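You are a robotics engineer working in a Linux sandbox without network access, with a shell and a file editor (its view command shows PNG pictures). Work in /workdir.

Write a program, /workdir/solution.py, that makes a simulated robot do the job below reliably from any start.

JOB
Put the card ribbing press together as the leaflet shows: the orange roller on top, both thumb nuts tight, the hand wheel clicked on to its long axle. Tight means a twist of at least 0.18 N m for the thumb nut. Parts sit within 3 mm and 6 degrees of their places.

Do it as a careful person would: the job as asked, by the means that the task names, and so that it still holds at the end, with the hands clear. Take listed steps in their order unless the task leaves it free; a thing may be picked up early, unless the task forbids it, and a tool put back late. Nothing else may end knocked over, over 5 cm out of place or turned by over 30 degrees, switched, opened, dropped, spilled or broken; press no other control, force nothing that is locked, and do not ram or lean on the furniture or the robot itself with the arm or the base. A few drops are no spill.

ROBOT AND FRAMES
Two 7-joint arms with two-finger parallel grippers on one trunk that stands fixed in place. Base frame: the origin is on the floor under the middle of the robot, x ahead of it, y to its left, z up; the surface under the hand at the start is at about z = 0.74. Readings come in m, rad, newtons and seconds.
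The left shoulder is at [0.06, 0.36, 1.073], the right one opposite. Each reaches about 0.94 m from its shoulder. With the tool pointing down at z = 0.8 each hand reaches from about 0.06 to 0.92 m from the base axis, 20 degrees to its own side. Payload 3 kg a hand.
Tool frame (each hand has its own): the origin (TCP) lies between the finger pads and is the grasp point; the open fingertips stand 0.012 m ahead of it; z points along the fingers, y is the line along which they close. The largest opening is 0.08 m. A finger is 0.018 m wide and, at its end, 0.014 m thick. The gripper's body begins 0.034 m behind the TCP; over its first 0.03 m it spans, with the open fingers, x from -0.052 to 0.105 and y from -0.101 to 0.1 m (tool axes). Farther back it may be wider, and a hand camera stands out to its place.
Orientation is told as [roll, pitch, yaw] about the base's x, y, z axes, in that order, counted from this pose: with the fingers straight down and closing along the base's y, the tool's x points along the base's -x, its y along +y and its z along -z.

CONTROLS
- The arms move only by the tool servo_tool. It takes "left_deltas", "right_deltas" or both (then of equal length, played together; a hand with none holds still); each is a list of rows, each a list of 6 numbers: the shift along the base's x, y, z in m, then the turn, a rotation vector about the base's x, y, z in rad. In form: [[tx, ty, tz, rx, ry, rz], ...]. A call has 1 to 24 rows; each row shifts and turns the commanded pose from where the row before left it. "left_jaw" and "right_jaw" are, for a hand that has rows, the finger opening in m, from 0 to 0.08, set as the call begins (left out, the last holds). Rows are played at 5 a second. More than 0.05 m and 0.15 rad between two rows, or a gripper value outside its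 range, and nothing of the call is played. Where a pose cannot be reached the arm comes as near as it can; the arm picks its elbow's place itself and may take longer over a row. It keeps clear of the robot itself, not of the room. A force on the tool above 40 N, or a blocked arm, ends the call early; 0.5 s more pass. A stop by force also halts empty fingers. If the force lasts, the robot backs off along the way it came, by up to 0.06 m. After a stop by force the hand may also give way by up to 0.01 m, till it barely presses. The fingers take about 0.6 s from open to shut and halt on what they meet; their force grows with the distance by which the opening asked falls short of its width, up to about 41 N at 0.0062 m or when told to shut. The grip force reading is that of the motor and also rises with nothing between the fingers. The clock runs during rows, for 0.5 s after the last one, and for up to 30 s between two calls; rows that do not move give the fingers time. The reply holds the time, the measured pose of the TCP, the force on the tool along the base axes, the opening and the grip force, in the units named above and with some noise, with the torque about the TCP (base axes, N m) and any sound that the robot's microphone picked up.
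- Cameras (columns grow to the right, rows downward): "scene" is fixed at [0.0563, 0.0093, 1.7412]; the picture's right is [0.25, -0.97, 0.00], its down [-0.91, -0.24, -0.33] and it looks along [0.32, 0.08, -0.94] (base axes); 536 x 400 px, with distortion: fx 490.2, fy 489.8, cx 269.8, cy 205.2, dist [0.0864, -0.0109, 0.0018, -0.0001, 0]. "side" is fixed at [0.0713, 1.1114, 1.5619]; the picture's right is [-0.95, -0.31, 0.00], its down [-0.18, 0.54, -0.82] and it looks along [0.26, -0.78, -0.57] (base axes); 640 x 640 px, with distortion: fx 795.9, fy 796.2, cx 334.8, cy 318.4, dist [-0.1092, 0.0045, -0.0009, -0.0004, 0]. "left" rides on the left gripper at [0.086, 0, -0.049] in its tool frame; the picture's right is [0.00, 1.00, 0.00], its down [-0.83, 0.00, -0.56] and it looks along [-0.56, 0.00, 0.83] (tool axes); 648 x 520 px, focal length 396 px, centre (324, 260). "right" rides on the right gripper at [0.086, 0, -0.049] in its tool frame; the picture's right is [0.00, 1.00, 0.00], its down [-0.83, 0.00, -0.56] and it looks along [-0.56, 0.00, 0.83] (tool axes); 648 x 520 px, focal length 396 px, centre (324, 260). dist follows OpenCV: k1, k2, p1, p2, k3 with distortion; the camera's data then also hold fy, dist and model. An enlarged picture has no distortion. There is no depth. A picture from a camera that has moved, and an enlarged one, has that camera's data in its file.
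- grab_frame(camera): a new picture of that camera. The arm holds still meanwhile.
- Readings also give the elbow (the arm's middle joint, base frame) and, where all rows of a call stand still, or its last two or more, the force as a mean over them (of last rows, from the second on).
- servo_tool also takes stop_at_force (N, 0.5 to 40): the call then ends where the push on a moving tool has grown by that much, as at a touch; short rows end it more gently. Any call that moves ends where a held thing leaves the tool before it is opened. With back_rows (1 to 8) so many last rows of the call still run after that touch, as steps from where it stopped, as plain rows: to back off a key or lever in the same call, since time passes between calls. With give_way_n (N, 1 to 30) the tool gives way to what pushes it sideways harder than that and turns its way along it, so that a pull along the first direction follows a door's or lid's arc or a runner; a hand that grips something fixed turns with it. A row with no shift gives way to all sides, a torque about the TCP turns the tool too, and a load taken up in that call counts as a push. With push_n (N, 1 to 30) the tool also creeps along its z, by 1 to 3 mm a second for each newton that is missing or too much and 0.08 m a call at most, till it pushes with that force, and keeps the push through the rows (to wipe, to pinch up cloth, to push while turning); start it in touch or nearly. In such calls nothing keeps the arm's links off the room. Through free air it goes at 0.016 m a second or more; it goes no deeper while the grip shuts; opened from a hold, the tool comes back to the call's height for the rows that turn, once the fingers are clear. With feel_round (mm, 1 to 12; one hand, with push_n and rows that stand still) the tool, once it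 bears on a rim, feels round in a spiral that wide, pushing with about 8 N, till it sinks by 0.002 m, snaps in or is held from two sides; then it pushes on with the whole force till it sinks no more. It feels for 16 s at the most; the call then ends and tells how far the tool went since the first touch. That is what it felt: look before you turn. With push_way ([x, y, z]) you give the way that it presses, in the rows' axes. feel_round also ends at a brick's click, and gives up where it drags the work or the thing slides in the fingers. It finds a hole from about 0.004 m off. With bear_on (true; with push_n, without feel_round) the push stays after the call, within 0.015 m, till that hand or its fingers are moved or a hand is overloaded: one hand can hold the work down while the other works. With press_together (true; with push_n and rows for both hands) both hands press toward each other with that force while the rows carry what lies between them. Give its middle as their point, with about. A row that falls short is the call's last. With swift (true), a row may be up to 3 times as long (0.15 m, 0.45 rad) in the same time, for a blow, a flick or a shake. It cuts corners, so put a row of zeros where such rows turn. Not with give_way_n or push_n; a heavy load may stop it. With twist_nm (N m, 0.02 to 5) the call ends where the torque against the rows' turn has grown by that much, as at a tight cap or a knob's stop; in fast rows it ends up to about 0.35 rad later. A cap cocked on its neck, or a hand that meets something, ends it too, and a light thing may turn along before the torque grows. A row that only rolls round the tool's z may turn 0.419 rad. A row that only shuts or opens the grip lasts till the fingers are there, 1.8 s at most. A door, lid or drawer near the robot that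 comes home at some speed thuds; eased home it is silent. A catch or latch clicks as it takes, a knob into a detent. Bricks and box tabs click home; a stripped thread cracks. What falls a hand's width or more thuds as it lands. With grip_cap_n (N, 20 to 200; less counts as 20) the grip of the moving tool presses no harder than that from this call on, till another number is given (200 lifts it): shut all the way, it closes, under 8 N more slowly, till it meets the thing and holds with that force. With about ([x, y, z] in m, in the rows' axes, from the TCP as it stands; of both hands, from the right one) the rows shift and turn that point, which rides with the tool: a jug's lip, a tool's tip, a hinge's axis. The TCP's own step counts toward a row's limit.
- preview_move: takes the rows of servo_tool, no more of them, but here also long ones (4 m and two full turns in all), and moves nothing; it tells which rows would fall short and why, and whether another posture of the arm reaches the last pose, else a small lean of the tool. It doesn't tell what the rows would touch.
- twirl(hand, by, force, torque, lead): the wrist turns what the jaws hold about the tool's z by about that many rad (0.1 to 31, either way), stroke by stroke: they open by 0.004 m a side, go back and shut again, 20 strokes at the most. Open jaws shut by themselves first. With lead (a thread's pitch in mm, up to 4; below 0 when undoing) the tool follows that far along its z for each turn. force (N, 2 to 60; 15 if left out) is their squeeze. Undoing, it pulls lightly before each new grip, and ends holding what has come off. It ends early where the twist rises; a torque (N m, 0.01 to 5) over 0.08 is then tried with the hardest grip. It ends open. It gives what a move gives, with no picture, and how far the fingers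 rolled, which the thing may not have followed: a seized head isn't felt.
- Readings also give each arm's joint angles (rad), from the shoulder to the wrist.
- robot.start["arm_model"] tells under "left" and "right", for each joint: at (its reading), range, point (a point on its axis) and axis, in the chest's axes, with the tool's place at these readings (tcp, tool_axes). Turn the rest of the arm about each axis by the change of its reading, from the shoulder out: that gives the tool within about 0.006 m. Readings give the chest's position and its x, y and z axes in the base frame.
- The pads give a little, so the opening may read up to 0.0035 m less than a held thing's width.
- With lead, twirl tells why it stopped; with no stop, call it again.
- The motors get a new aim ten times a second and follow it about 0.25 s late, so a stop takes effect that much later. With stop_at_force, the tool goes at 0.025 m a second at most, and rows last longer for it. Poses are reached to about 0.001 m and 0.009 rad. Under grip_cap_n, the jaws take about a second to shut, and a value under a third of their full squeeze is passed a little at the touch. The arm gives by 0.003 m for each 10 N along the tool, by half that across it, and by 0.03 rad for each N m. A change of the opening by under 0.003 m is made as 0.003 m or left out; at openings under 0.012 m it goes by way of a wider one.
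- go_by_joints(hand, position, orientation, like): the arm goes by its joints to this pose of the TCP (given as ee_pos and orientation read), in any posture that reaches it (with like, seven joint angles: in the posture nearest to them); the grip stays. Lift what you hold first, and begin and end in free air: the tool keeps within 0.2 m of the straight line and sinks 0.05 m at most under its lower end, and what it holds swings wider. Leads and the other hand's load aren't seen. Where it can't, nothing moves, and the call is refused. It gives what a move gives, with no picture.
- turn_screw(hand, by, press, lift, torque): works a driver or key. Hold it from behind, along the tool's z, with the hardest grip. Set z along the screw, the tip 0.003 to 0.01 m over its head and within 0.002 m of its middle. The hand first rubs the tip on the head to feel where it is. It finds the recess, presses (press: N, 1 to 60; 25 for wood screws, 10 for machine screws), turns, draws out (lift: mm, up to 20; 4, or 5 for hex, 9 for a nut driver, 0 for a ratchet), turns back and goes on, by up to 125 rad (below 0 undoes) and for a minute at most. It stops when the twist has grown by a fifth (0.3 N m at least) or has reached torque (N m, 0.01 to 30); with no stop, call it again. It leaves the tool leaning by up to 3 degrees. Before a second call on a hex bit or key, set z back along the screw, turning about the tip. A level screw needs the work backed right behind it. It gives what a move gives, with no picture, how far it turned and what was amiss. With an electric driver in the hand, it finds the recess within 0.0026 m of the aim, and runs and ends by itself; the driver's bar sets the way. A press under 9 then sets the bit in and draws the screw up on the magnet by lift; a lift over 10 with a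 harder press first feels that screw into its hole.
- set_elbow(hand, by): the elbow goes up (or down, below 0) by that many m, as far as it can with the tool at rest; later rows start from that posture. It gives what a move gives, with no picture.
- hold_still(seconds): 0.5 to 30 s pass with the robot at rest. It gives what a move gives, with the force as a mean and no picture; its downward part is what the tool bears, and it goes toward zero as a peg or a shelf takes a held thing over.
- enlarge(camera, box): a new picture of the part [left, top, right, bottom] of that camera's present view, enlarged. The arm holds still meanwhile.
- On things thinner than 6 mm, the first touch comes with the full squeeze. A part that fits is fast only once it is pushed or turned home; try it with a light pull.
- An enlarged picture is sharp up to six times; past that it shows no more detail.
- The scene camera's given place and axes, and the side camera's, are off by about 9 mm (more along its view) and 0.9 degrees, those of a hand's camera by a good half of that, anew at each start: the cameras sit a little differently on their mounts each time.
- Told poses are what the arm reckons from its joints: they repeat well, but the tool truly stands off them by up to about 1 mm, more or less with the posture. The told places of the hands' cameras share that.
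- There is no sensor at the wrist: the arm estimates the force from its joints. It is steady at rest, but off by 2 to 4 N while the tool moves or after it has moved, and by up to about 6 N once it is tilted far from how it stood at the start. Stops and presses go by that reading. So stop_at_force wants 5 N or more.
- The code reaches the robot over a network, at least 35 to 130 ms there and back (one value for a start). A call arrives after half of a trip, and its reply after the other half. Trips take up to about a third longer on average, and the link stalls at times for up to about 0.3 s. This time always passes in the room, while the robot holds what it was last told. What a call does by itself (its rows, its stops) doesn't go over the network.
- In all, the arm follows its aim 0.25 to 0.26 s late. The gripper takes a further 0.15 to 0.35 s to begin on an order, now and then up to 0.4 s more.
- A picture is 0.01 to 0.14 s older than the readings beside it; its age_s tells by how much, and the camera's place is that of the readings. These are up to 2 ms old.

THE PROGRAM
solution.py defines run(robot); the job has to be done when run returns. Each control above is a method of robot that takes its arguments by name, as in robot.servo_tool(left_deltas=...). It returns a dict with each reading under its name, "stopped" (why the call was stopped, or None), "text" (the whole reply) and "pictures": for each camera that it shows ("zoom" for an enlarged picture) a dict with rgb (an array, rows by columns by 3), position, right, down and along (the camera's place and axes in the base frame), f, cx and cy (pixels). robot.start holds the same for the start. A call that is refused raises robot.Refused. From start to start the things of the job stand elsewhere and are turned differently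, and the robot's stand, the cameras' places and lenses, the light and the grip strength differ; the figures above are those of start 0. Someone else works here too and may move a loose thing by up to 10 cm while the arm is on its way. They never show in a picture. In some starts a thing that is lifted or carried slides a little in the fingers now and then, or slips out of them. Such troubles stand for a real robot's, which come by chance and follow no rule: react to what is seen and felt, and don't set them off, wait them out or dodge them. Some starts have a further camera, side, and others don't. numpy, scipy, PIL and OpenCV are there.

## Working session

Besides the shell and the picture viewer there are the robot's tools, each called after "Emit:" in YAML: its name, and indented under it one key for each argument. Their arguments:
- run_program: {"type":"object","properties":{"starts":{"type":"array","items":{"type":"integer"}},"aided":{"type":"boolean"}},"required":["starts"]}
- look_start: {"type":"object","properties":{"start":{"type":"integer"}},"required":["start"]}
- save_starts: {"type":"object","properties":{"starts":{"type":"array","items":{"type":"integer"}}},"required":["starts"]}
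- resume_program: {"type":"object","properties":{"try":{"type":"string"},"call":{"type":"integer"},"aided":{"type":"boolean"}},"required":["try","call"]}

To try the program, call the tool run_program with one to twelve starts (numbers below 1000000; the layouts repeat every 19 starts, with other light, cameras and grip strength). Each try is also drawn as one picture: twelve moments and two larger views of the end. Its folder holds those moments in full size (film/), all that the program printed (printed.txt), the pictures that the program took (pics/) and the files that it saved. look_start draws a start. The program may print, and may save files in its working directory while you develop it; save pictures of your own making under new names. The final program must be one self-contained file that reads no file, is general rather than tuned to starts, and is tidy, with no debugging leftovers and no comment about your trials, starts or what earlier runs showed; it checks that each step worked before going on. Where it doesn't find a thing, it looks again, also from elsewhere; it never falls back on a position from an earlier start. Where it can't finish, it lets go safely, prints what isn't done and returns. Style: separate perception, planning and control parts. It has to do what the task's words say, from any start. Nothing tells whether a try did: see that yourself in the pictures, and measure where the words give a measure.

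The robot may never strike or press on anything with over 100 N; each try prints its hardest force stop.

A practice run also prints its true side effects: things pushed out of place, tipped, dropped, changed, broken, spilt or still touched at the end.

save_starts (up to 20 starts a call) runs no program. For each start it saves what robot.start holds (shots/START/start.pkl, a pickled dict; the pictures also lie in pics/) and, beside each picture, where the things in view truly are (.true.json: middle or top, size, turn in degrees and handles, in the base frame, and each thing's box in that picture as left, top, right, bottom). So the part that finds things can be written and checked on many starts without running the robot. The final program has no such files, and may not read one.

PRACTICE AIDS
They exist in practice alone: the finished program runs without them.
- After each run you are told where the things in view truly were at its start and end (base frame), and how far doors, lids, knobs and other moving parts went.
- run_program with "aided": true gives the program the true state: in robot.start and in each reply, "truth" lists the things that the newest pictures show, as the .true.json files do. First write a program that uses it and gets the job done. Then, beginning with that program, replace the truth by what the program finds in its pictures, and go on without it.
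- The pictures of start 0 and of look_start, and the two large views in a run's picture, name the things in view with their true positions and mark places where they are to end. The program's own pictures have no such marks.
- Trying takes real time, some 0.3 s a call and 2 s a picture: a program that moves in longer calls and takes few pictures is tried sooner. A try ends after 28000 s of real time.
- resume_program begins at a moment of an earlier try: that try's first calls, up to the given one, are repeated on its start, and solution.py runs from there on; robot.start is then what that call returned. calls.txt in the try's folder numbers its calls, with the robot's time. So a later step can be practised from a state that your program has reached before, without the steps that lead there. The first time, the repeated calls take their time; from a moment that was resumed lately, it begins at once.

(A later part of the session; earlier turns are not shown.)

```bash
cd /workdir && cat src/d_planning.py
```

```text
# ======================================================================================
# Planning
# ======================================================================================

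STEEPEST_TOOL = 77 * DEG
FINGER_ROOM = 5 * MM
HOVER = 0.07
STOPOVER_COST = 2.0
AWKWARD = 3.5
WRIST_BALL = lathe([(0, -90), (45, -80), (75, -50), (90, 0)], sides=24)


class Arm:
    """The kinematics of one arm. All methods work on many poses at once."""

    EASY_POSTURE = np.array([0, 0.3, 0, 2.0, 0, 0.85, 0])

    def __init__(self, name, model, chest):
        self.name = name
        self.zero = np.array(model["at"])
        self.points = apply(chest, model["point"])
        self.axes = unit(model["axis"]) @ chest[:3, :3].T
        self.tool = chest @ pose_of(model["tcp"], Rotation.from_matrix(model["tool_axes"]).as_matrix().T)
        self.low, self.high = np.array(model["range"]).T + [[0.12], [-0.12]]
        self.low[3] = 0.7  # a straighter elbow has no reach left to give
        self.low[5] = 0.05  # a straight wrist may flip over
        self.far_shoulder = self.points[0] * (1, -1, 1)
        self.shunned = []  # poses that the arm has failed to reach

    def forward(self, joints):
        """The tool's poses, and a point on each joint's axis with the axis."""
        moved = np.tile(np.eye(4), (len(joints), 1, 1))
        points, axes = [], []
        for point, axis, by in zip(self.points, self.axes, (joints - self.zero).T):
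            points.append(moved[:, :3, :3] @ point + moved[:, :3, 3])
            axes.append(moved[:, :3, :3] @ axis)
            twist = np.zeros((4, 4))
            twist[:3, :3], twist[:3, 3] = np.cross(np.eye(3), axis), np.cross(point, axis)
            by = by[:, None, None]
            moved = moved @ (np.eye(4) + np.sin(by) * twist + (1 - np.cos(by)) * (twist @ twist))
        return moved @ self.tool, np.stack(points, axis=1), np.stack(axes, axis=1)

    def solve(self, poses):
        """Joint angles for the poses, with the elbow near the upright plane, and which poses they reach."""
        joints = np.tile(self.EASY_POSTURE, (len(poses), 1))
        wrist = poses[:, :3, 3] - 0.2 * poses[:, :3, 2] - self.points[0]
        bearing = np.arctan2(wrist[:, 1], wrist[:, 0])
        yaw = np.arctan2(-poses[:, 0, 1] - poses[:, 1, 0], poses[:, 1, 1] - poses[:, 0, 0])
        joints[:, 0] = bearing * np.sign(self.axes[0, 2])
        joints[:, 6] = (bearing - yaw) * np.sign(self.axes[6] @ self.tool[:3, 2])
        leaning = np.array([0, 0, 4, 0, 1, 0, 0]) * 1e-5
        for damping in np.geomspace(0.03, 1e-4, 14):
            tools, points, axes = self.forward(joints)
            slopes = np.concatenate([np.cross(axes, tools[:, None, :3, 3] - points), 0.3 * axes], axis=2)
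            errors = np.c_[poses[:, :3, 3] - tools[:, :3, 3],
                           0.15 * np.cross(tools[:, :3, :3], poses[:, :3, :3], axis=1).sum(axis=2)]
            steps = np.linalg.solve(slopes @ slopes.transpose(0, 2, 1) + np.diag(leaning + damping),
                                    slopes @ errors[..., None] - (leaning * joints)[..., None])[..., 0]
            joints += steps / np.maximum(np.abs(steps).max(axis=1, keepdims=True) / 0.5, 1)
        middle = (self.low[6] + self.high[6]) / 2
        joints[:, 6] = (joints[:, 6] - middle + np.pi) % (2 * np.pi) + middle - np.pi
        return joints, np.linalg.norm(errors, axis=1) < 1.5 * MM

    def strain(self, poses, terrain):
        """How awkward each pose is for the arm: nothing when easy, infinite when out of reach."""
        joints, reached = self.solve(poses)
        spare = np.minimum(joints - self.low, self.high - joints)
        cost = np.sum(np.clip(1 - spare / 0.4, 0, 1) ** 2, axis=1) + 0.3 * joints[:, 2] ** 2 + 0.1 * joints[:, 4] ** 2
        wrists = np.tile(np.eye(4), (len(poses), 1, 1))
        wrists[:, :3, 3] = self.forward(joints)[1][:, 5]
        elbow_room = np.linalg.norm([wrists[:, :3, 3], poses[:, :3, 3] - 0.21 * poses[:, :3, 2]] - self.far_shoulder,
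                                    axis=2).min(axis=0) - 0.255
        cost += np.clip(1 - elbow_room / 0.055, 0, 1)
        for shunned in self.shunned:
            cost += 4 * (np.linalg.norm((poses - shunned)[:, :3] * (0.1, 0.1, 0.1, 1), axis=(1, 2)) < 0.09)
        reached &= (spare.min(axis=1) > 0) & (elbow_room > 0) & (terrain.headroom(WRIST_BALL, wrists, 9 * MM) > 0)
        return np.where(reached, cost + 0.02 * joints[:, 6] ** 2, np.inf)

    def spine(self, pose):
        """Points along the middle of the arm, from the elbow to the flange."""
        points = self.forward(self.solve(pose[None])[0])[1][0]
        corners = [points[3], points[5], apply(pose, (0, 0, -0.24)), apply(pose, (0, 0, -0.13))]
        return np.vstack([np.linspace(a, b, 8) for a, b in zip(corners, corners[1:])])


class Terrain:
    """How high things stand over each spot of the table."""

    CELL = 1.5 * MM
    COARSE_CELL = 10 * CELL
    CORNER = np.array([0.0, -0.9])

    def __init__(self, scene, without=()):
        self.floor = scene.floor
        unexplored = scene.floor + 0.04
        self.heights = np.full((800, 1200), unexplored, np.float32)
        rim = box((-200, 200), (-455, 455), (0,))
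        self._paint(apply(scene.board, rim), scene.floor - BOARD_THICKNESS)
        for part in scene.parts:
            self._paint(part.position + lathe([(part.kind.shape.radius / MM + 50, 0)]), scene.floor - BOARD_THICKNESS)
        solids = [apply(thing.pose, solid.corners) for thing in scene.fixtures + scene.parts
                  if thing not in without for solid in thing.kind.shape.solids]
        for corners in sorted(solids, key=lambda corners: corners[:, 2].max()):
            self._paint(corners, corners[:, 2].max())
        self._grown = {}

    def _paint(self, corners, height):
        cells = np.round(((corners[:, :2] - self.CORNER) / self.CELL - 0.5)[:, ::-1] * 16).astype(np.int32)
        cv2.fillConvexPoly(self.heights, cv2.convexHull(cells), float(height), shift=4)

    def headroom(self, points, poses, berth=CELL):
        """For each pose, how far the points stay above all that lies within the berth of them."""
        size = 2 * round(berth / self.CELL) + 1
        if size not in self._grown:
            self._grown[size] = cv2.dilate(self.heights, cv2.getStructuringElement(cv2.MORPH_ELLIPSE, (size, size)))
        heights, room = self._grown[size], [np.zeros(0)]
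        for start in range(0, len(poses), 100):
            some = np.float32(poses[start:start + 100])
            x, y, z = (some[:, :3, :3] @ np.float32(points.T) + some[:, :3, 3:]).transpose(1, 0, 2)
            i, j = (np.clip((a - corner) / self.CELL, 0, count - 1).astype(int)
                    for a, corner, count in zip((x, y), self.CORNER, heights.shape))
            room.append((z - heights[i, j]).min(axis=1))
        return np.concatenate(room)

    def open_space(self):
        """Three coarse maps: how far it is to anything but bare board, to a tall thing, and to the board's edge."""
        above = self.heights - self.floor
        return [cv2.distanceTransform(np.uint8(~mask), cv2.DIST_L2, 5)[::10, ::10] * self.CELL
                for mask in (np.abs(above) > MM, above > 0.045, above < -MM)]


# ---------- Choosing a hand and a grip

@dataclass(eq=False)
class Grip:
    hold: Hold
    tool: np.ndarray  # in the part's axes
    cost: float = 0.0

    @property
    def opening(self):
        return self.hold.width * MM + 2 * FINGER_ROOM


@dataclass
class Transfer:
    """A part's way from one pose to another in one grip."""
    cost: float
    arm: Arm = None
    part: Thing = None
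    grip: Grip = None
    source: np.ndarray = None
    target: np.ndarray = None
    seat: Seat = None  # None if the part is only put down, to be taken anew
    slide: float = 0.0


def cheapest(transfers):
    return min(transfers, key=lambda transfer: transfer.cost, default=Transfer(np.inf))


@lru_cache(maxsize=None)
def grips_of(kind, holds=None):
    """Every grip in which the hand does not run into the part itself."""
    grips = []
    depths = ((PAD_MIDDLE, 0.0), (PAD_MIDDLE + 4 * MM, 0.9))
    for hold, side, lean, (depth, cost) in itertools.product(holds or kind.holds, (1, -1), range(0, 360, 15), depths):
        y = side * np.array(hold.axis, float)
        z = turn(*(lean * DEG * y))[:3, 2]
        grip = Grip(hold, pose_of(np.multiply(hold.point, MM) - depth * z, np.c_[np.cross(y, z), y, z]),
                    hold.cost + cost)
        points = apply(inverse(grip.tool), kind.cloud)[:, None]
        boxes = hand_boxes(hold.width * MM + 4 * MM)
        if not np.all((points > boxes[:, 0] - 0.3 * MM) & (points < boxes[:, 1] + 0.3 * MM), axis=2).any():
            grips.append(grip)
    return grips


def grip_costs(arms, terrain, poses, grips, berths=((1.5 * MM, np.inf), (4.5 * MM, 0.6), (9 * MM, 0.2))):
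    """What it costs to hold a part: a table by arm, pose of the part and grip."""
    tools = np.array(poses)[:, None] @ np.array([grip.tool for grip in grips])
    lean, slant = np.arccos(np.clip(-tools[..., 2, 2], -1, 1)), np.abs(tools[..., 2, 1])
    costs = np.where((lean < STEEPEST_TOOL) & (slant < 0.55), 1.5 * lean ** 2 + 3 * slant ** 2, np.inf)
    openings = np.array([grip.opening for grip in grips])
    for opening in set(openings):
        for berth, cost in berths:
            which = np.isfinite(costs) & (openings == opening)
            costs[which] += np.where(terrain.headroom(hand_points(opening), tools[which], berth) < MM, cost, 0)
    costs = np.array([costs] * len(arms))
    for (arm, table), height in itertools.product(zip(arms, costs), (0, HOVER)):
        which = np.isfinite(table)
        table[which] += arm.strain(raised(tools[which], height), terrain) / 2
    return costs


def fit_for_seating(kind, grip):
    """The wheel needs a hand that leans away from the press; a nut, an upright hand."""
    if kind is WHEEL:
        return -0.75 < grip.tool[2, 2] < -0.2 and grip.tool[2, 0] > 0
    if kind is NUT:
        return grip.tool[2, 2] < -0.99
    return grip.hold.for_seating


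def seat_costs(arms, terrain, frame, seats):
    """Where a part may be let go, as (pose, seat, slide), and the table of costs for these."""
    grips = grips_of(seats[0].kind)
    targets = [(raised(like, slide * MM), seat, slide * MM)
               for seat in seats for slide in seat.slides for like in seat.kind.likes(frame @ seat.pose)]
    costs = grip_costs(arms, terrain, [pose for pose, _, _ in targets], grips)
    costs += [[3 * slide / seat.depth] for _, seat, slide in targets]
    return targets, costs + [0 if fit_for_seating(seats[0].kind, grip) else np.inf for grip in grips]


def pick_costs(arms, terrain, part):
    sources, grips = part.kind.likes(part.pose), grips_of(part.kind)
    return sources, grip_costs(arms, terrain, sources, grips) + [grip.cost for grip in grips]


def best_transfer(arms, terrain, part, targets, leaving):
    """The best way to bring the part to one of the targets, given the costs of leaving it there."""
    sources, taking = pick_costs(arms, terrain, part)
    total = taking.min(axis=1) + leaving.min(axis=1, initial=np.inf)
    a, g = np.unravel_index(total.argmin(), total.shape)
    if not np.isfinite(total[a, g]):
        return Transfer(np.inf)
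    return Transfer(total[a, g], arms[a], part, grips_of(part.kind)[g], sources[taking[a, :, g].argmin()],
                    *targets[leaving[a, :, g].argmin()])


def free_spots(terrain, kind, count):
    """Places on the board with room for a part, roomiest and handiest for both arms first."""
    room, elbow_room, _ = terrain.open_space()
    enough = room > 0.5 * kind.shape.radius + 0.01
    places = terrain.CORNER + np.argwhere(enough) * terrain.COARSE_CELL
    merit = (np.minimum(room[enough], 0.1) + np.minimum(elbow_room[enough], 0.12)
             - 0.2 * np.linalg.norm(places - (0.5, 0), axis=1))
    spots = []
    for place in places[np.argsort(-merit)]:
        if len(spots) < count and all(np.linalg.norm(place - spot) > 0.06 for spot in spots):
            spots.append(place)
    return spots


def resting_poses(terrain, kind, rests):
    """Poses at which a part can be put down on the board with one of these sides up."""
    poses = []
    for spot, rest in itertools.product(free_spots(terrain, kind, 8), rests):
        lying = swing(unit(rest), UP)
        height = terrain.floor - (kind.shape.corners @ lying[2, :3]).min()
        yaws = range(0, 360, 45) if abs(rest[2]) < 1 else [0] if kind.round else range(0, 180, 30)
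        poses += [shift(*spot, height) @ turn(z=yaw * DEG) @ lying for yaw in yaws]
    return [pose for pose, room in zip(poses, terrain.headroom(kind.cloud, poses, 9 * MM)) if room > -MM]


def plan_stopover(arms, scene, terrain, part, seating, rests):
    """The best way to put a part down so that it can be seated after one or two new grips."""
    kind, grips = part.kind, grips_of(part.kind)
    places = resting_poses(terrain, kind, rests)
    if not places:
        return Transfer(np.inf)
    poses = [like for place in places for like in kind.likes(place)]
    holding = grip_costs(arms, terrain, poses, grips).reshape(len(arms), len(places), -1, len(grips))
    onward = seating
    for _ in range(2):
        from_here = (holding + onward[:, None, None] + [grip.cost for grip in grips]).min(axis=(0, 2, 3))
        leaving = holding + STOPOVER_COST + from_here[:, None, None]
        onward = np.minimum(seating, leaving.min(axis=(1, 2)))
    return best_transfer(arms, terrain, part, [(pose,) for pose in poses], leaving.reshape(len(arms), -1, len(grips)))


def plan_setting_aside(arms, scene, part):
    """The best way to move a part to where it is easy to take later."""
    anyhow = np.zeros((len(arms), len(grips_of(part.kind))))
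    return plan_stopover(arms, scene, Terrain(scene, [part]), part, anyhow, part.kind.rests[:1])


def can_place(arm, scene, grip, pose):
    return np.isfinite(grip_costs([arm], Terrain(scene), [pose], [grip], berths=((0, np.inf),))).all()


def plan_putting_down(arm, scene, kind, grip, tool):
    """Where on the board to lay a part that the tool holds in this grip: flat if it can be, else as it hangs."""
    terrain, hanging = Terrain(scene), tool @ inverse(grip.tool)
    for rests in (kind.rests[:1], kind.rests, [-grip.tool[:3, 2]]):
        poses = [like for place in resting_poses(terrain, kind, rests) for like in kind.likes(place)]
        costs = grip_costs([arm], terrain, raised(np.array(poses), 3 * MM), [grip]).ravel() if poses else []
        if np.isfinite(costs).any():
            return poses[np.argmin(costs)]
    return raised(hanging, -terrain.headroom(kind.cloud, [hanging])[0])


def can_take(arms, scene, part, without=()):
    return pick_costs(arms, Terrain(scene, [part, *without]), part)[1].min() < AWKWARD


def plan_transfer(arms, scene, parts, seats, extra_costs=np.zeros((1, 1))):
    """The next move toward filling one of the seats with one of the parts.

    A part goes straight there if that is easy, else by a stopover; failing that, a neighbour makes room.
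    """
    targets, seating = seat_costs(arms, Terrain(scene, parts), scene.frame.pose, seats)
    seating = seating + extra_costs[:, None]
    terrains = {part: Terrain(scene, [part]) for part in parts}
    best = cheapest(best_transfer(arms, terrains[part], part, targets, seating) for part in parts)
    sides = seats[0].kind.rests
    for rests, bearable in ((sides[:1], AWKWARD), (sides, 100)):
        if best.cost > bearable:
            best = cheapest([best] + [plan_stopover(arms, scene, terrains[part], part, seating.min(axis=1), rests)
                                      for part in parts])
    if np.isfinite(best.cost):
        return best
    return cheapest(plan_setting_aside(arms, scene, other) for part in parts for other in scene.loose()
                    if other is not part and distance(other.pose, part.pose) < 0.22
                    and not can_take(arms, scene, part) and can_take(arms, scene, part, [other]))


def parts_shut_in(arms, scene, seats):
    """The loose parts that could be taken now, but hardly once the seats are filled."""
    later = scene.with_filled(seats)
    return [part for part in scene.loose() if distance(part.pose, scene.frame.pose) < 0.24
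            and part.kind is not seats[0].kind and not can_take(arms, later, part, scene.loose())
            and can_take(arms, scene, part)]


# ---------- Both hands at the frame, for the wheel

BRACING_HOLDS = tuple(Hold((x, 0, 4.5), (0, 1, 0), 56) for x in (-45, -25, 0))


def plan_brace(arm, scene, seat, other_arm, other_tool, least_gap=0.0):
    """How to hold the press by its top plate while the other hand pushes the wheel on to this seat."""
    grips = grips_of(PLATE, BRACING_HOLDS)
    plate = scene.frame.pose @ turn(z=np.pi * (seat.pose[0, 3] < 0)) @ PLATE_SEATS[0].pose
    costs = grip_costs([arm], Terrain(scene), [plate], grips)[0, 0]
    other_spine = other_arm.spine(other_tool)
    other_hand = cKDTree(apply(other_tool, hand_points(WIDEST_OPENING)))
    for g in np.flatnonzero(np.isfinite(costs)):
        tool = plate @ grips[g].tool
        between_arms = cdist(arm.spine(tool), other_spine).min() - 0.16
        between_hands = other_hand.query(apply(tool, hand_points(grips[g].opening)[::5]))[0].min()
        gap = min(between_arms, between_hands)
        costs[g] += grips[g].cost + (30 * max(0.09 - gap, 0) if gap > least_gap else np.inf)
    g = costs.argmin()
    return Transfer(costs[g], arm, scene.frame, grips[g], plate)


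def bracing_costs(arms, scene, seat):
    """What it costs the other arm to hold the press: a table by the arm and the grip that push the wheel on."""
    finished = scene.with_filled(PLATFORM_SEATS + PLATE_SEATS + NUT_SEATS)
    finished.parts = [finished.frame] + finished.built_in
    targets, seating = seat_costs(arms, Terrain(finished), scene.frame.pose, [seat])
    costs = np.full((len(arms), len(grips_of(WHEEL))), np.inf)
    for a, g in np.argwhere(np.isfinite(seating.min(axis=1))):
        tool = targets[seating[a, :, g].argmin()][0] @ grips_of(WHEEL)[g].tool
        costs[a, g] = plan_brace(arms[1 - a], finished, seat, arms[a], tool, least_gap=0.03).cost
    return costs


def wheel_end(arms, scene):
    """The index of the end of the frame at which the wheel is easier to push on."""
    def cost(seat):
        later = copy.copy(scene)
        later.parts = [scene.frame] + scene.built_in + scene.loose(WHEEL)
        return plan_transfer(arms, later, scene.loose(WHEEL), [seat], bracing_costs(arms, scene, seat)).cost

    return int(np.argmin([cost(seat) for seat in WHEEL_SEATS]))


# ---------- Viewpoints and paths

def plan_lookout(arm, scene, x, y):
    """A pose for looking over the board from this far off its middle, or from as near to that as the arm gets."""
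    tools = np.array([shift(max(scene.board[0, 3] + x - back, 0.36), scene.board[1, 3] + y, scene.floor + 0.47 - back / 2)
                      @ turn(y=14 * DEG - 1.5 * back) @ POINTING_DOWN for back in np.arange(0, 0.3, 0.02)])
    return tools[np.argmax(arm.strain(tools, Terrain(scene)) < 0.6)]


def edges_in_sight(scene, thing, tools, mount, carried):
    """For each pose of the tool, how many of the thing's edges show past what the tool carries."""
    view = View({"rgb": np.zeros((*PICTURE_SIZE[::-1], 3)), "f": FOCAL_LENGTH, "cx": PICTURE_SIZE[0] / 2,
                 "cy": PICTURE_SIZE[1] / 2}, mount)
    counts = []
    for tool in tools:
        view.pose, view.blockers = tool @ mount, [(shape, tool @ pose) for shape, pose in carried]
        counts.append(len(visible_edges(*thing.body, view, scene.around(thing))))
    return np.array(counts)


def plan_viewpoints(arm, scene, thing, mount, carried, reach):
    """Poses of the empty tool from which its camera looks at the thing from this far, the best first."""
    tools = nudges(0, 0, 0, 0, 0, np.arange(0, 360, 40) * DEG) @ POINTING_DOWN
    tools[:, :3, 3] = thing.position - tools[:, :3, :3] @ apply(mount, (0, -0.1 * reach, reach))
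    strain = arm.strain(tools, Terrain(scene))
    tools, strain = tools[np.isfinite(strain)], strain[np.isfinite(strain)]
    return list(tools[np.argsort(-edges_in_sight(scene, thing, tools, mount, carried) / (3 + strain))])


def plan_peek(arm, scene, tool, mount, carried):
    """The pose near this one from which the camera sees enough of the frame past what the tool carries."""
    sideways = unit(tool[:3, 1] * (1, 1, 0))
    tools = np.array([shift(*by * sideways + abs(by) / 2 * UP) @ tool for by in (0, 0.04, -0.04, 0.08, -0.08, 0.12, -0.12)])
    edges = np.minimum(edges_in_sight(scene, scene.frame, tools, mount, carried), 110)
    return tools[np.argmax(edges * np.isfinite(arm.strain(tools, Terrain(scene))))]


def even_sweep(arm, start, goal):
    """Poses from the start to the goal along which the joints turn evenly."""
    ends = arm.solve(np.array([start, goal]))[0]
    count = int(max(distance(start, goal) / 0.02, np.abs(ends[1] - ends[0]).max() / 0.08)) + 2
    poses = arm.forward(np.linspace(*ends, count))[0]
    first, last = inverse(poses[0]) @ start, inverse(poses[-1]) @ goal
    return np.array([pose @ blend(first, last, share) for pose, share in zip(poses, np.linspace(0, 1, count))])


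def lifted_clear(terrain, points, poses, least, clearance, climb):
    """The poses at the least heights, or as much higher as the points need to clear the board and all on it."""
    over_things = poses[:, 2, 3] - terrain.headroom(points, poses, 0.02) + 0.02
    over_board = terrain.floor + clearance - (poses[:, 2, :3] @ points.T).min(axis=1)
    steps, lifted = np.arange(len(poses)), poses.copy()
    lifted[:, 2, 3] = (np.max([least, over_things, over_board], axis=0) - climb * np.abs(steps - steps[:, None])).max(axis=1)
    return lifted


def plan_path(arm, terrain, points, start, goal):
    """Poses that lead the empty hand up, well over all that stands in the way, and down to the goal."""
    poses = even_sweep(arm, start, goal)
    return [*lifted_clear(terrain, points, poses, np.linspace(start[2, 3], goal[2, 3], len(poses)), 0.075, 0.012), goal]


def open_routes(terrain, radius, start, goal, count):
    """Curves between two spots; first those along which a thing of this radius would fall on open board."""
    room, from_tall, from_edge = terrain.open_space()
    danger = 0.3 + sum(weight * np.clip(1 - gap / wanted, 0, 1) for gap, wanted, weight
                       in ((room, 0.03 + radius / 2, 1), (from_tall, 0.08, 1.5), (from_edge, 0.09, 2.5)))
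    s = np.linspace(0, 1, count)[:, None]
    bends = np.array(list(itertools.product(either_way(0.2, 0.05), repeat=4))) * min(1.0, count / 20)
    routes = start + s * (goal - start) + 3 * s * (1 - s) * ((1 - s) * bends[:, None, :2] + s * bends[:, None, 2:])
    middles = ((routes[:, 1:] + routes[:, :-1]) / 2 - terrain.CORNER) / terrain.COARSE_CELL
    strides = np.linalg.norm(np.diff(routes, axis=1), axis=2)
    return routes[np.argsort(np.sum(strides * (sample(danger.T, middles) + 5 * strides), axis=1))]


def plan_carry(arm, terrain, points, load, start, goal):
    """Poses that lead a hand with a part to the goal, low and over open board, where a slip does least harm."""
    poses = even_sweep(arm, start, goal)
    plain = (poses @ load.pose)[:, :2, 3]
    least = np.r_[start[2, 3], np.zeros(len(poses) - 2), goal[2, 3]]
    routes = open_routes(terrain, load.kind.shape.radius, plain[0], plain[-1], len(poses))
    for route in [*routes[[0, 3, 10, 30, 100]], plain]:
        path = np.array([shift(*aside) @ pose for aside, pose in zip(route - plain, poses)])
        path = lifted_clear(terrain, points, path, least, 0.025, 0.025)
        strain = arm.strain(path, terrain)
        if strain.max() < max(strain[0], strain[-1]) + 0.6:
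            break
    return [*path, goal]
```

```bash
cd /workdir && cat src/b_models.py src/e_control.py
```

```text
# ======================================================================================
# Models of the kit and of the hand (dimensions in millimetres)
# ======================================================================================

TABLE_HEIGHT = 0.74
BOARD_HALF = np.array([170, 430]) * MM
BOARD_THICKNESS = 8 * MM
MAT_THICKNESS = 1.2 * MM
NUT_PITCH = 1.0
HALF_TURN = turn(z=np.pi)
UP = np.array([0.0, 0.0, 1.0])


def prism(outline, ys):
    return np.array([(x, y, z) for x, z in outline for y in ys], float) * MM


def frame_shape():
    insets = [(3 * (1 - np.cos(a)), 3 * (1 - np.sin(a))) for a in np.linspace(0, np.pi / 2, 5)]
    base = np.vstack([box((i - 95, 95 - i), (i - 68, 68 - i), (2 + j, 14 - j)) for i, j in insets])
    half = [box((68, 82), (-10.5, 10.5), (14, 24)),
            lathe([(2.9, 90.5), (2.9, 106.2), (2.1, 107)], (75, 19.5), sides=16)]
    for s in (1, -1):
        half += [np.vstack([box((68, 82), (s * 10.5, s * 28.5), (14, 88.2)),
                            box((69.5, 80.5), (s * 12, s * 27), (90.5,))]),
                 box((-34.65, 34.65), (46.5 + s * 17.05, 46.5 + s * 15.3), (14, 22.1)),
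                 box((s * 34.65, s * 32.9), (31.2, 61.8), (14, 22.1))]
    return Shape([base] + half + [corners * (-1, -1, 1) for corners in half], spacing=3 * MM)


def block_shape():
    solids = []
    for xs, y in (((-7.6, 7.6), 10), ((7.6, 13), 15), ((-7.6, -13), 15)):
        solids.append(box(xs, (-y, y), (-15, -0.5)))
        solids += [np.vstack([box(xs, (s * 5.4, s * y), (-0.5, 12)), box(xs, (s * 7.2, s * y), (15,))])
                   for s in (1, -1)]
    return Shape(solids)


def platform_shape():
    walls = [box((s * 51.4, s * 57), (-24.9, 24.9), (15, 28.6)) for s in (1, -1)]
    return Shape([box((-30, 30), (-12.5, 12.5), (-29, 10.4)), box((-57, 57), (-24.9, 24.9), (10.4, 15))] + walls,
                 spacing=2 * MM)


def roller_shape(long_end):
    axles = [lathe([(4.8, s * 60), (4.8, s * (end - 1.5)), (3.3, s * end)], sides=24)
             for s, end in ((1, long_end), (-1, 90))]
    return Shape([lathe([(14.45, -60), (14.45, 60)])] + axles)


def plate_shape():
    return Shape([box((-88, 88), (-28, 28), (-2, 8))] + [box((s * 69, s * 81), (-9, 9), (-8, -2)) for s in (1, -1)],
                 holes=[(s * 75, s * 19.5, z, 3.65, up) for s in (1, -1) for z, up in ((8, 1), (-2, -1))],
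                 spacing=2.5 * MM)


def nut_shape():
    return Shape([lathe([(13.05, -3), (13.05, 7)]), lathe([(8, -7), (8, -3)], sides=32)],
                 holes=[(0, 0, 7, 3.35, 1), (0, 0, -7, 3.35, -1)], spacing=1.2 * MM)


def wheel_shape():
    profile = [(26.2, -11), (26.2, 7.7), (26, 8.5), (25.5, 9), (24.7, 9.3), (13, 10.6), (1, 11)]
    return Shape([lathe(profile)], holes=[(0, 0, -11, 5.35, -1)])


def finger_shape():
    """The finger on the tool's +y side, with its pad at y = 0."""
    tip = [(8.8, 8.2), (7.6, 10.5), (4.5, 11.85)]
    outline = [(s * x, z) for s in (1, -1) for x, z in [(8.8, -5.8)] + tip]
    solids = [prism(outline, (1.6, 9.5)), prism(outline, (9.52, 14.4)),
              np.vstack([box((-8.8, 8.8), (8.2, 15.4), (-5.8,)), box((-10.5, 10.5), (18, 25.3), (-23,))])]
    for s in (1, -1):
        corner = [(s * x, z) for x, z in tip]
        solids += [np.vstack([prism([(s * g, -5.8), (s * 8.8, -5.8), (s * g, 3 - g), (s * 8.8, 3 - g)], (y,))
                              for g, y in ((0, 1.6), (2.25, 0))]),
                   np.vstack([prism([(s * g, 11.85), (s * g, 3 + g), (s * 8.8, 3 + g)] + corner, (y,))
                              for g, y in ((0, 1.6), (2.25, 0))])]
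    return Shape(solids, spacing=0.8 * MM)


def surface_points(solids, spacing):
    """Points spread over the faces of solids, for tests of clearance."""
    points = []
    for solid in solids:
        for a, b, c in solid.corners[solid.triangles]:
            n = int(max(np.linalg.norm(b - a), np.linalg.norm(c - a), np.linalg.norm(c - b)) / spacing) + 1
            i, j = np.triu_indices(n + 1)
            points.append(a + np.outer(i, b - a) / n + np.outer(n - j, c - a) / n)
    points = np.vstack([solid.corners for solid in solids] + points)
    return points[np.unique(np.round(points / spacing), axis=0, return_index=True)[1]]


@dataclass(eq=False)
class Hold:
    """A way to take a part: where the middle of the pads goes and along which axis they close."""
    point: tuple
    axis: tuple
    width: float
    cost: float = 0.0
    for_seating: bool = True


@dataclass(eq=False)
class Kind:
    """A kind of thing. rests are the directions in it that can point up when it lies still."""
    name: str
    shape: Shape
    colour: str = ""
    count: int = 1
    round: bool = False
    reversible: bool = False
    rests: tuple = ((0, 0, 1),)
    holds: tuple = ()
    spacing: float = 3 * MM
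    good_match: float = 0.58  # less for things with rounded or shiny edges, which show badly

    def __post_init__(self):
        self.cloud = surface_points(self.shape.solids, self.spacing)
        a, b, c = np.sort(self.shape.high - self.shape.low)
        self.least_area, self.most_area = a * c, b * c
        self.aspects = {}  # the edges that show from each direction, filled in as they are needed

    def likes(self, pose):
        """The poses in which the part looks the same; of a round part, one has its y level."""
        if not self.round:
            return [pose, pose @ HALF_TURN]
        ends = [pose, pose @ turn(x=np.pi)] if self.reversible else [pose]
        return [end @ turn(z=np.arctan2(end[2, 1], end[2, 0]) + spin * DEG)
                for end in ends for spin in range(0, 360, 15)]

    def nearest(self, pose, to):
        """Of the poses in which the part looks the same, the one that is turned least from another."""
        if not self.round:
            return min(self.likes(pose), key=lambda like: angle(like, to))
        axis = -pose[:3, 2] if self.reversible and pose[:3, 2] @ to[:3, 2] < 0 else pose[:3, 2]
        return pose_of(pose[:3, 3], (swing(to[:3, 2], axis) @ to)[:3, :3])

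    def turned(self, a, b):
        """The angle between two poses of the part, leaving out turns that make no difference."""
        return angle(self.nearest(a, b), b)


ROLLER_HOLDS = tuple(Hold((0, 0, z), (0, 1, 0), 29, abs(z) / 40) for z in (0, 10, -10))
FRAME = Kind("press frame", frame_shape(), "teal", spacing=4 * MM, good_match=0.45)
BLOCK = Kind("bearing block", block_shape(), "brass", 4, rests=((0, 0, 1), (1, 0, 0), (0, 1, 0), (0, 0, -1)),
             holds=(Hold((0, 0, 7), (1, 0, 0), 26), Hold((0, 0, -5), (1, 0, 0), 26, 0.5, False),
                    *(Hold((x, 0, z), (0, 1, 0), 30, 0.5, False) for x in (9, -9) for z in (8, -8))))
PLATFORM = Kind("feed platform", platform_shape(), "white", 2, rests=((0, 0, 1), (0, 0.95, 0.31), (0, 0, -1)),
                holds=(Hold((0, 0, 17), (0, 1, 0), 50, 0.5), Hold((0, 0, -19), (1, 0, 0), 60, 1.0, False),
                       *(Hold((x, y, 26.5), (1, 0, 0), 5.5, 0.3) for x in (54.2, -54.2) for y in (8, -8))))
GREY_ROLLER = Kind("grey roller", roller_shape(90), "white", round=True, reversible=True, rests=((1, 0, 0),),
                   holds=ROLLER_HOLDS, good_match=0.5)
ORANGE_ROLLER = Kind("orange roller", roller_shape(108), "orange", round=True, rests=((1, 0, 0),),
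                     holds=ROLLER_HOLDS, good_match=0.38)
PLATE = Kind("top plate", plate_shape(), "teal", rests=((0, 0, 1), (0, 0, -1)),
             holds=tuple(Hold((x, 0, 4.5), (0, 1, 0), 56, abs(x) / 30) for x in (0, 20, -20, 45, -45)))
NUT = Kind("thumb nut", nut_shape(), "brass", 2, round=True, rests=((0, 0, 1), (0.6, 0, 0.8), (0, 0, -1), (1, 0, 0)),
           holds=(Hold((0, 0, 5.5), (0, 1, 0), 26),))
WHEEL = Kind("hand wheel", wheel_shape(), "white", round=True, rests=((1, 0, 0), (0, 0, 1), (0, 0, -1)),
             holds=(Hold((0, 0, 0), (0, 1, 0), 52.4),))
KIT = (FRAME, PLATE, ORANGE_ROLLER, PLATFORM, GREY_ROLLER, WHEEL, BLOCK, NUT)

# Things that only stand in the way. A cradle has the axes of the part in it, x pointing up.
BOARD = Kind("board", Shape([box((-170, 170), (-430, 430), (-1, 0))], spacing=8 * MM), spacing=50 * MM)
LEAFLET = Kind("leaflet", Shape([prism([(0, 8), (0.5, 7.7), (150, 265), (150.5, 264.7)], (-210, 210))], spacing=6 * MM),
               spacing=50 * MM)
LEAFLET_SPACE = Kind("space round the leaflet", Shape([box((5 * k - 8, 200), (-218, 218), (0, 17 + 8.6 * k))
                                                       for k in range(30)], spacing=1), spacing=1)
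ROLLER_CRADLE = Kind("cradle", Shape([box((-17, -6), (-18, 18), (s * 30, s * 47)) for s in (1, -1)]))
WHEEL_CRADLE = Kind("cradle", Shape([box((-28, -12), (s * 10, s * 28), (-12, 12)) for s in (1, -1)]))
CRADLES = {GREY_ROLLER: ROLLER_CRADLE, ORANGE_ROLLER: ROLLER_CRADLE, WHEEL: WHEEL_CRADLE}

# The hand, in the tool's axes.
FINGER = finger_shape()
PAD_MIDDLE = 3 * MM
WIDEST_OPENING = 0.08
POINTING_DOWN = pose_of(rotation=np.diag([-1.0, 1.0, -1.0]))
HAND_BODY = np.array([[(-21, -102, -98), (21, 102, -34.5)], [(-53, -19, -86), (-21, 19, -47)],
                      [(66, -16, -86), (106, 16, -46)], [(21, -8, -102), (70, 8, -66)],
                      [(-55, -90, -290), (55, 90, -98)]]) * MM
FINGER_BODY = np.array([[(-8.8, 0, -6), (8.8, 14.5, 9)], [(-6, 0, 9), (6, 14.5, 12.2)],
                        [(-10, 8, -15), (10, 21, -6)], [(-10.5, 11, -35), (10.5, 26.5, -15)]]) * MM


def hand_boxes(opening):
    """The hand as boxes, each given by its lowest and its highest corner."""
    finger = FINGER_BODY + (0, opening / 2, 0)
    return np.vstack([finger, np.sort(finger * (1, -1, 1), axis=1), HAND_BODY])


@lru_cache(maxsize=None)
def hand_points(opening):
    solids = [Solid(box(*corners.T / MM)) for corners in hand_boxes(opening)]
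    return np.vstack([surface_points(solids[:8], 3 * MM), surface_points(solids[8:-1], 5 * MM),
                      surface_points(solids[-1:], 15 * MM)])


def finger_poses(opening):
    return [shift(y=opening / 2), HALF_TURN @ shift(y=opening / 2)]


@dataclass(eq=False)
class Seat:
    """Where a part belongs, in the frame's axes."""
    kind: Kind
    pose: np.ndarray
    depth: float  # how far the part goes in after it first meets the frame
    slides: tuple = (0,)  # the heights from which it may be left to slide home, in millimetres

    @property
    def way_out(self):
        return self.pose[:3, 2] if self.kind is WHEEL else UP


def pair_of_seats(kind, place, depth, slides=(0,), lying=False):
    """A seat, and its twin on the other side of the frame."""
    pose = shift(*np.multiply(place, MM)) @ turn(y=np.pi / 2 * lying)
    return [Seat(kind, side @ pose, depth * MM, slides) for side in (np.eye(4), HALF_TURN)]


LOWER_BLOCK_SEATS = pair_of_seats(BLOCK, (75, 0, 39), 66.5, (0, 26, 30, 34, 40))
GREY_ROLLER_SEATS = pair_of_seats(GREY_ROLLER, (0, 0, 44), 50, (0, 4, 8), lying=True)[:1]
PLATFORM_SEATS = pair_of_seats(PLATFORM, (0, 46.5, 43), 18, (0, 4, 8))
UPPER_BLOCK_SEATS = pair_of_seats(BLOCK, (75, 0, 69), 36.5, (0, 4, 10))
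ORANGE_ROLLER_SEATS = pair_of_seats(ORANGE_ROLLER, (0, 0, 74), 20, (0, 4), lying=True)
PLATE_SEATS = pair_of_seats(PLATE, (0, 0, 92.5), 16.5)[:1]
NUT_SEATS = pair_of_seats(NUT, (75, 19.5, 107.5), 6.5)
WHEEL_SEATS = pair_of_seats(WHEEL, (103, 0, 74), 16, lying=True)


@dataclass(eq=False)
class Thing:
    kind: Kind
    pose: np.ndarray
    seat: Seat = None  # once it is built in

    @property
    def position(self):
        return self.pose[:3, 3]

    @property
    def body(self):
        return self.kind.shape, self.pose


# ======================================================================================
# Control: one hand
# ======================================================================================

STILL = [0.0] * 6
TOUCH = 8  # newtons


class Setback(Exception):
    """A step went wrong in a way that a fresh look and another attempt may put right."""


class FellShort(Setback):
    """The arm could not get to where it was sent."""


class Link:
    """The robot's controls and its newest readings."""

    def __init__(self, robot):
        self.robot = robot
        self.reading = robot.start
        self.heard = ""  # the sounds that the microphone has picked up

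    def __call__(self, control, **arguments):
        try:
            reply = getattr(self.robot, control)(**arguments)
        except self.robot.Refused as refusal:
            raise Setback(f"{control} was refused: {refusal}") from refusal
        if "left_ee_pos" in reply:
            self.reading = reply
        self.heard += reply.get("heard") or ""
        return reply


def rows_along(path, pace):
    """Rows for servo_tool that follow the poses, starting and ending gently. Full pace is 1."""
    efforts = [max(distance(a, b) / 0.045, angle(a, b) / 0.14, 1e-6) / pace for a, b in zip(path, path[1:])]
    marks = np.r_[0, np.cumsum(efforts)]
    count = int(marks[-1]) + 2
    strides = np.minimum(np.minimum(np.arange(count), np.arange(count)[::-1]) + 1, 2)
    places = np.interp(np.r_[0, np.cumsum(strides)] / strides.sum() * marks[-1], marks, np.arange(len(path)))
    legs = np.minimum(places.astype(int), len(path) - 2)
    poses = [blend(path[leg], path[leg + 1], place - leg) for leg, place in zip(legs, places)]
    return [np.r_[b[:3, 3] - a[:3, 3], rotvec(b @ inverse(a))].tolist() for a, b in zip(poses, poses[1:])]


class Hand:
    def __init__(self, link, arm):
        self.link, self.arm, self.name = link, arm, arm.name
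        self.side = np.sign(arm.points[0, 1])
        self.mount = NOMINAL_MOUNT
        self.load = None  # the part that it holds, with its pose in the tool's axes
        self.grip = None

    def read(self, name):
        return np.array(self.link.reading[f"{self.name}_{name}"])

    @property
    def pose(self):
        return pose_of(self.read("ee_pos"), Rotation.from_euler("xyz", self.read("orientation")).as_matrix()) @ POINTING_DOWN

    @property
    def opening(self):
        return float(self.read("opening"))

    @property
    def wound_up(self):
        """Whether the elbow or the wrist has rolled far out of the easy posture."""
        return np.any(np.abs(self.read("joint angles")[[2, 4]]) > (0.5, 1))

    @property
    def points(self):
        """Points on the hand and on what it holds."""
        points = hand_points(round(self.opening, 2))
        return points if self.load is None else np.vstack([points, apply(self.load.pose, self.load.kind.cloud)])

    @property
    def carried(self):
        """The bodies that ride before the camera, in the tool's axes."""
        return [(FINGER, pose) for pose in finger_poses(self.opening)] + ([self.load.body] if self.load else [])

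    @property
    def present_grip(self):
        return Grip(self.grip.hold, inverse(self.load.pose))

    def play(self, rows, jaw=None, **options):
        """Plays rows and tells why they were stopped, if they were."""
        if jaw is not None:
            options[f"{self.name}_jaw"] = float(min(jaw, WIDEST_OPENING))
        for start in range(0, len(rows), 24):
            stopped = self.link("servo_tool", **{f"{self.name}_deltas": rows[start:start + 24]}, **options)["stopped"]
            if stopped:
                return stopped
        return None

    def move(self, *path, pace=0.5, jaw=None):
        """Moves through free air and comes to rest."""
        stopped = self.play(rows_along([self.pose, *path], pace) + [STILL], jaw)
        if stopped:
            raise Setback(stopped.split(";")[0])
        if distance(self.pose, path[-1]) > 6 * MM or angle(self.pose, path[-1]) > 3 * DEG:
            self.play(rows_along([self.pose, path[-1]], 0.3) + [STILL])
        if distance(self.pose, path[-1]) > 6 * MM:
            self.arm.shunned.append(path[-1])
            raise FellShort(f"the {self.name} hand fell short")

    def rise(self, by, pace=0.3):
        """Goes straight up, as far as the arm allows."""
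        with contextlib.suppress(FellShort):
            self.move(raised(self.pose, by), pace=pace)

    def unwind(self, goal):
        """Goes to a pose in free air by the joints, into the arm's easy posture."""
        self.link("go_by_joints", hand=self.name, position=goal[:3, 3].tolist(),
                  orientation=Rotation.from_matrix((goal @ POINTING_DOWN)[:3, :3]).as_euler("xyz").tolist(),
                  like=self.arm.solve(goal[None])[0][0].tolist())

    def feel(self, *path, force=TOUCH):
        """Moves slowly till the end or a touch, and tells how far from the end it stopped."""
        self.play(rows_along([self.pose, *path], 0.11), stop_at_force=force)
        return distance(self.pose, path[-1])

    def set_jaw(self, opening):
        self.play([STILL], jaw=opening)

    def twirl(self, by, torque):
        """Screws on what is between the fingers. Tells how far they rolled till it bore the torque, if it did."""
        reply = self.link("twirl", hand=self.name, by=by, lead=NUT_PITCH, torque=torque)
        return reply["fingers rolled"] if "torque asked for" in (reply["stopped"] or "") else np.inf

    def has(self, grip):
        """Whether the shut fingers stand as wide as this grip needs."""
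        return -4.5 < self.opening / MM - grip.hold.width < 2

    def picture(self, box=None):
        if box is None:
            return self.link("grab_frame", camera=self.name)["pictures"][self.name]
        return self.link("enlarge", camera=self.name, box=[int(side) for side in box])["pictures"]["zoom"]

    def view(self, box=None):
        tool = self.pose
        return View(self.picture(box), tool @ self.mount, [(shape, tool @ pose) for shape, pose in self.carried[:2]])

    def view_of_pixels(self, pixels):
        """An enlarged view that holds these pixels of the plain one."""
        low, high = np.clip([pixels.min(axis=0), pixels.max(axis=0)], 0, PICTURE_SIZE)
        half = np.clip(np.max((high - low + 30) * 1.15 / PICTURE_SIZE), 1 / 6, 1) * PICTURE_SIZE / 2
        middle = np.clip((low + high) / 2, half, PICTURE_SIZE - half)
        return self.view(np.r_[middle - half, middle + half])

    def view_of(self, points):
        local = apply(inverse(self.pose @ self.mount), points)
        return self.view_of_pixels(FOCAL_LENGTH * local[:, :2] / np.maximum(local[:, 2:], 0.01) + PICTURE_SIZE / 2)
```

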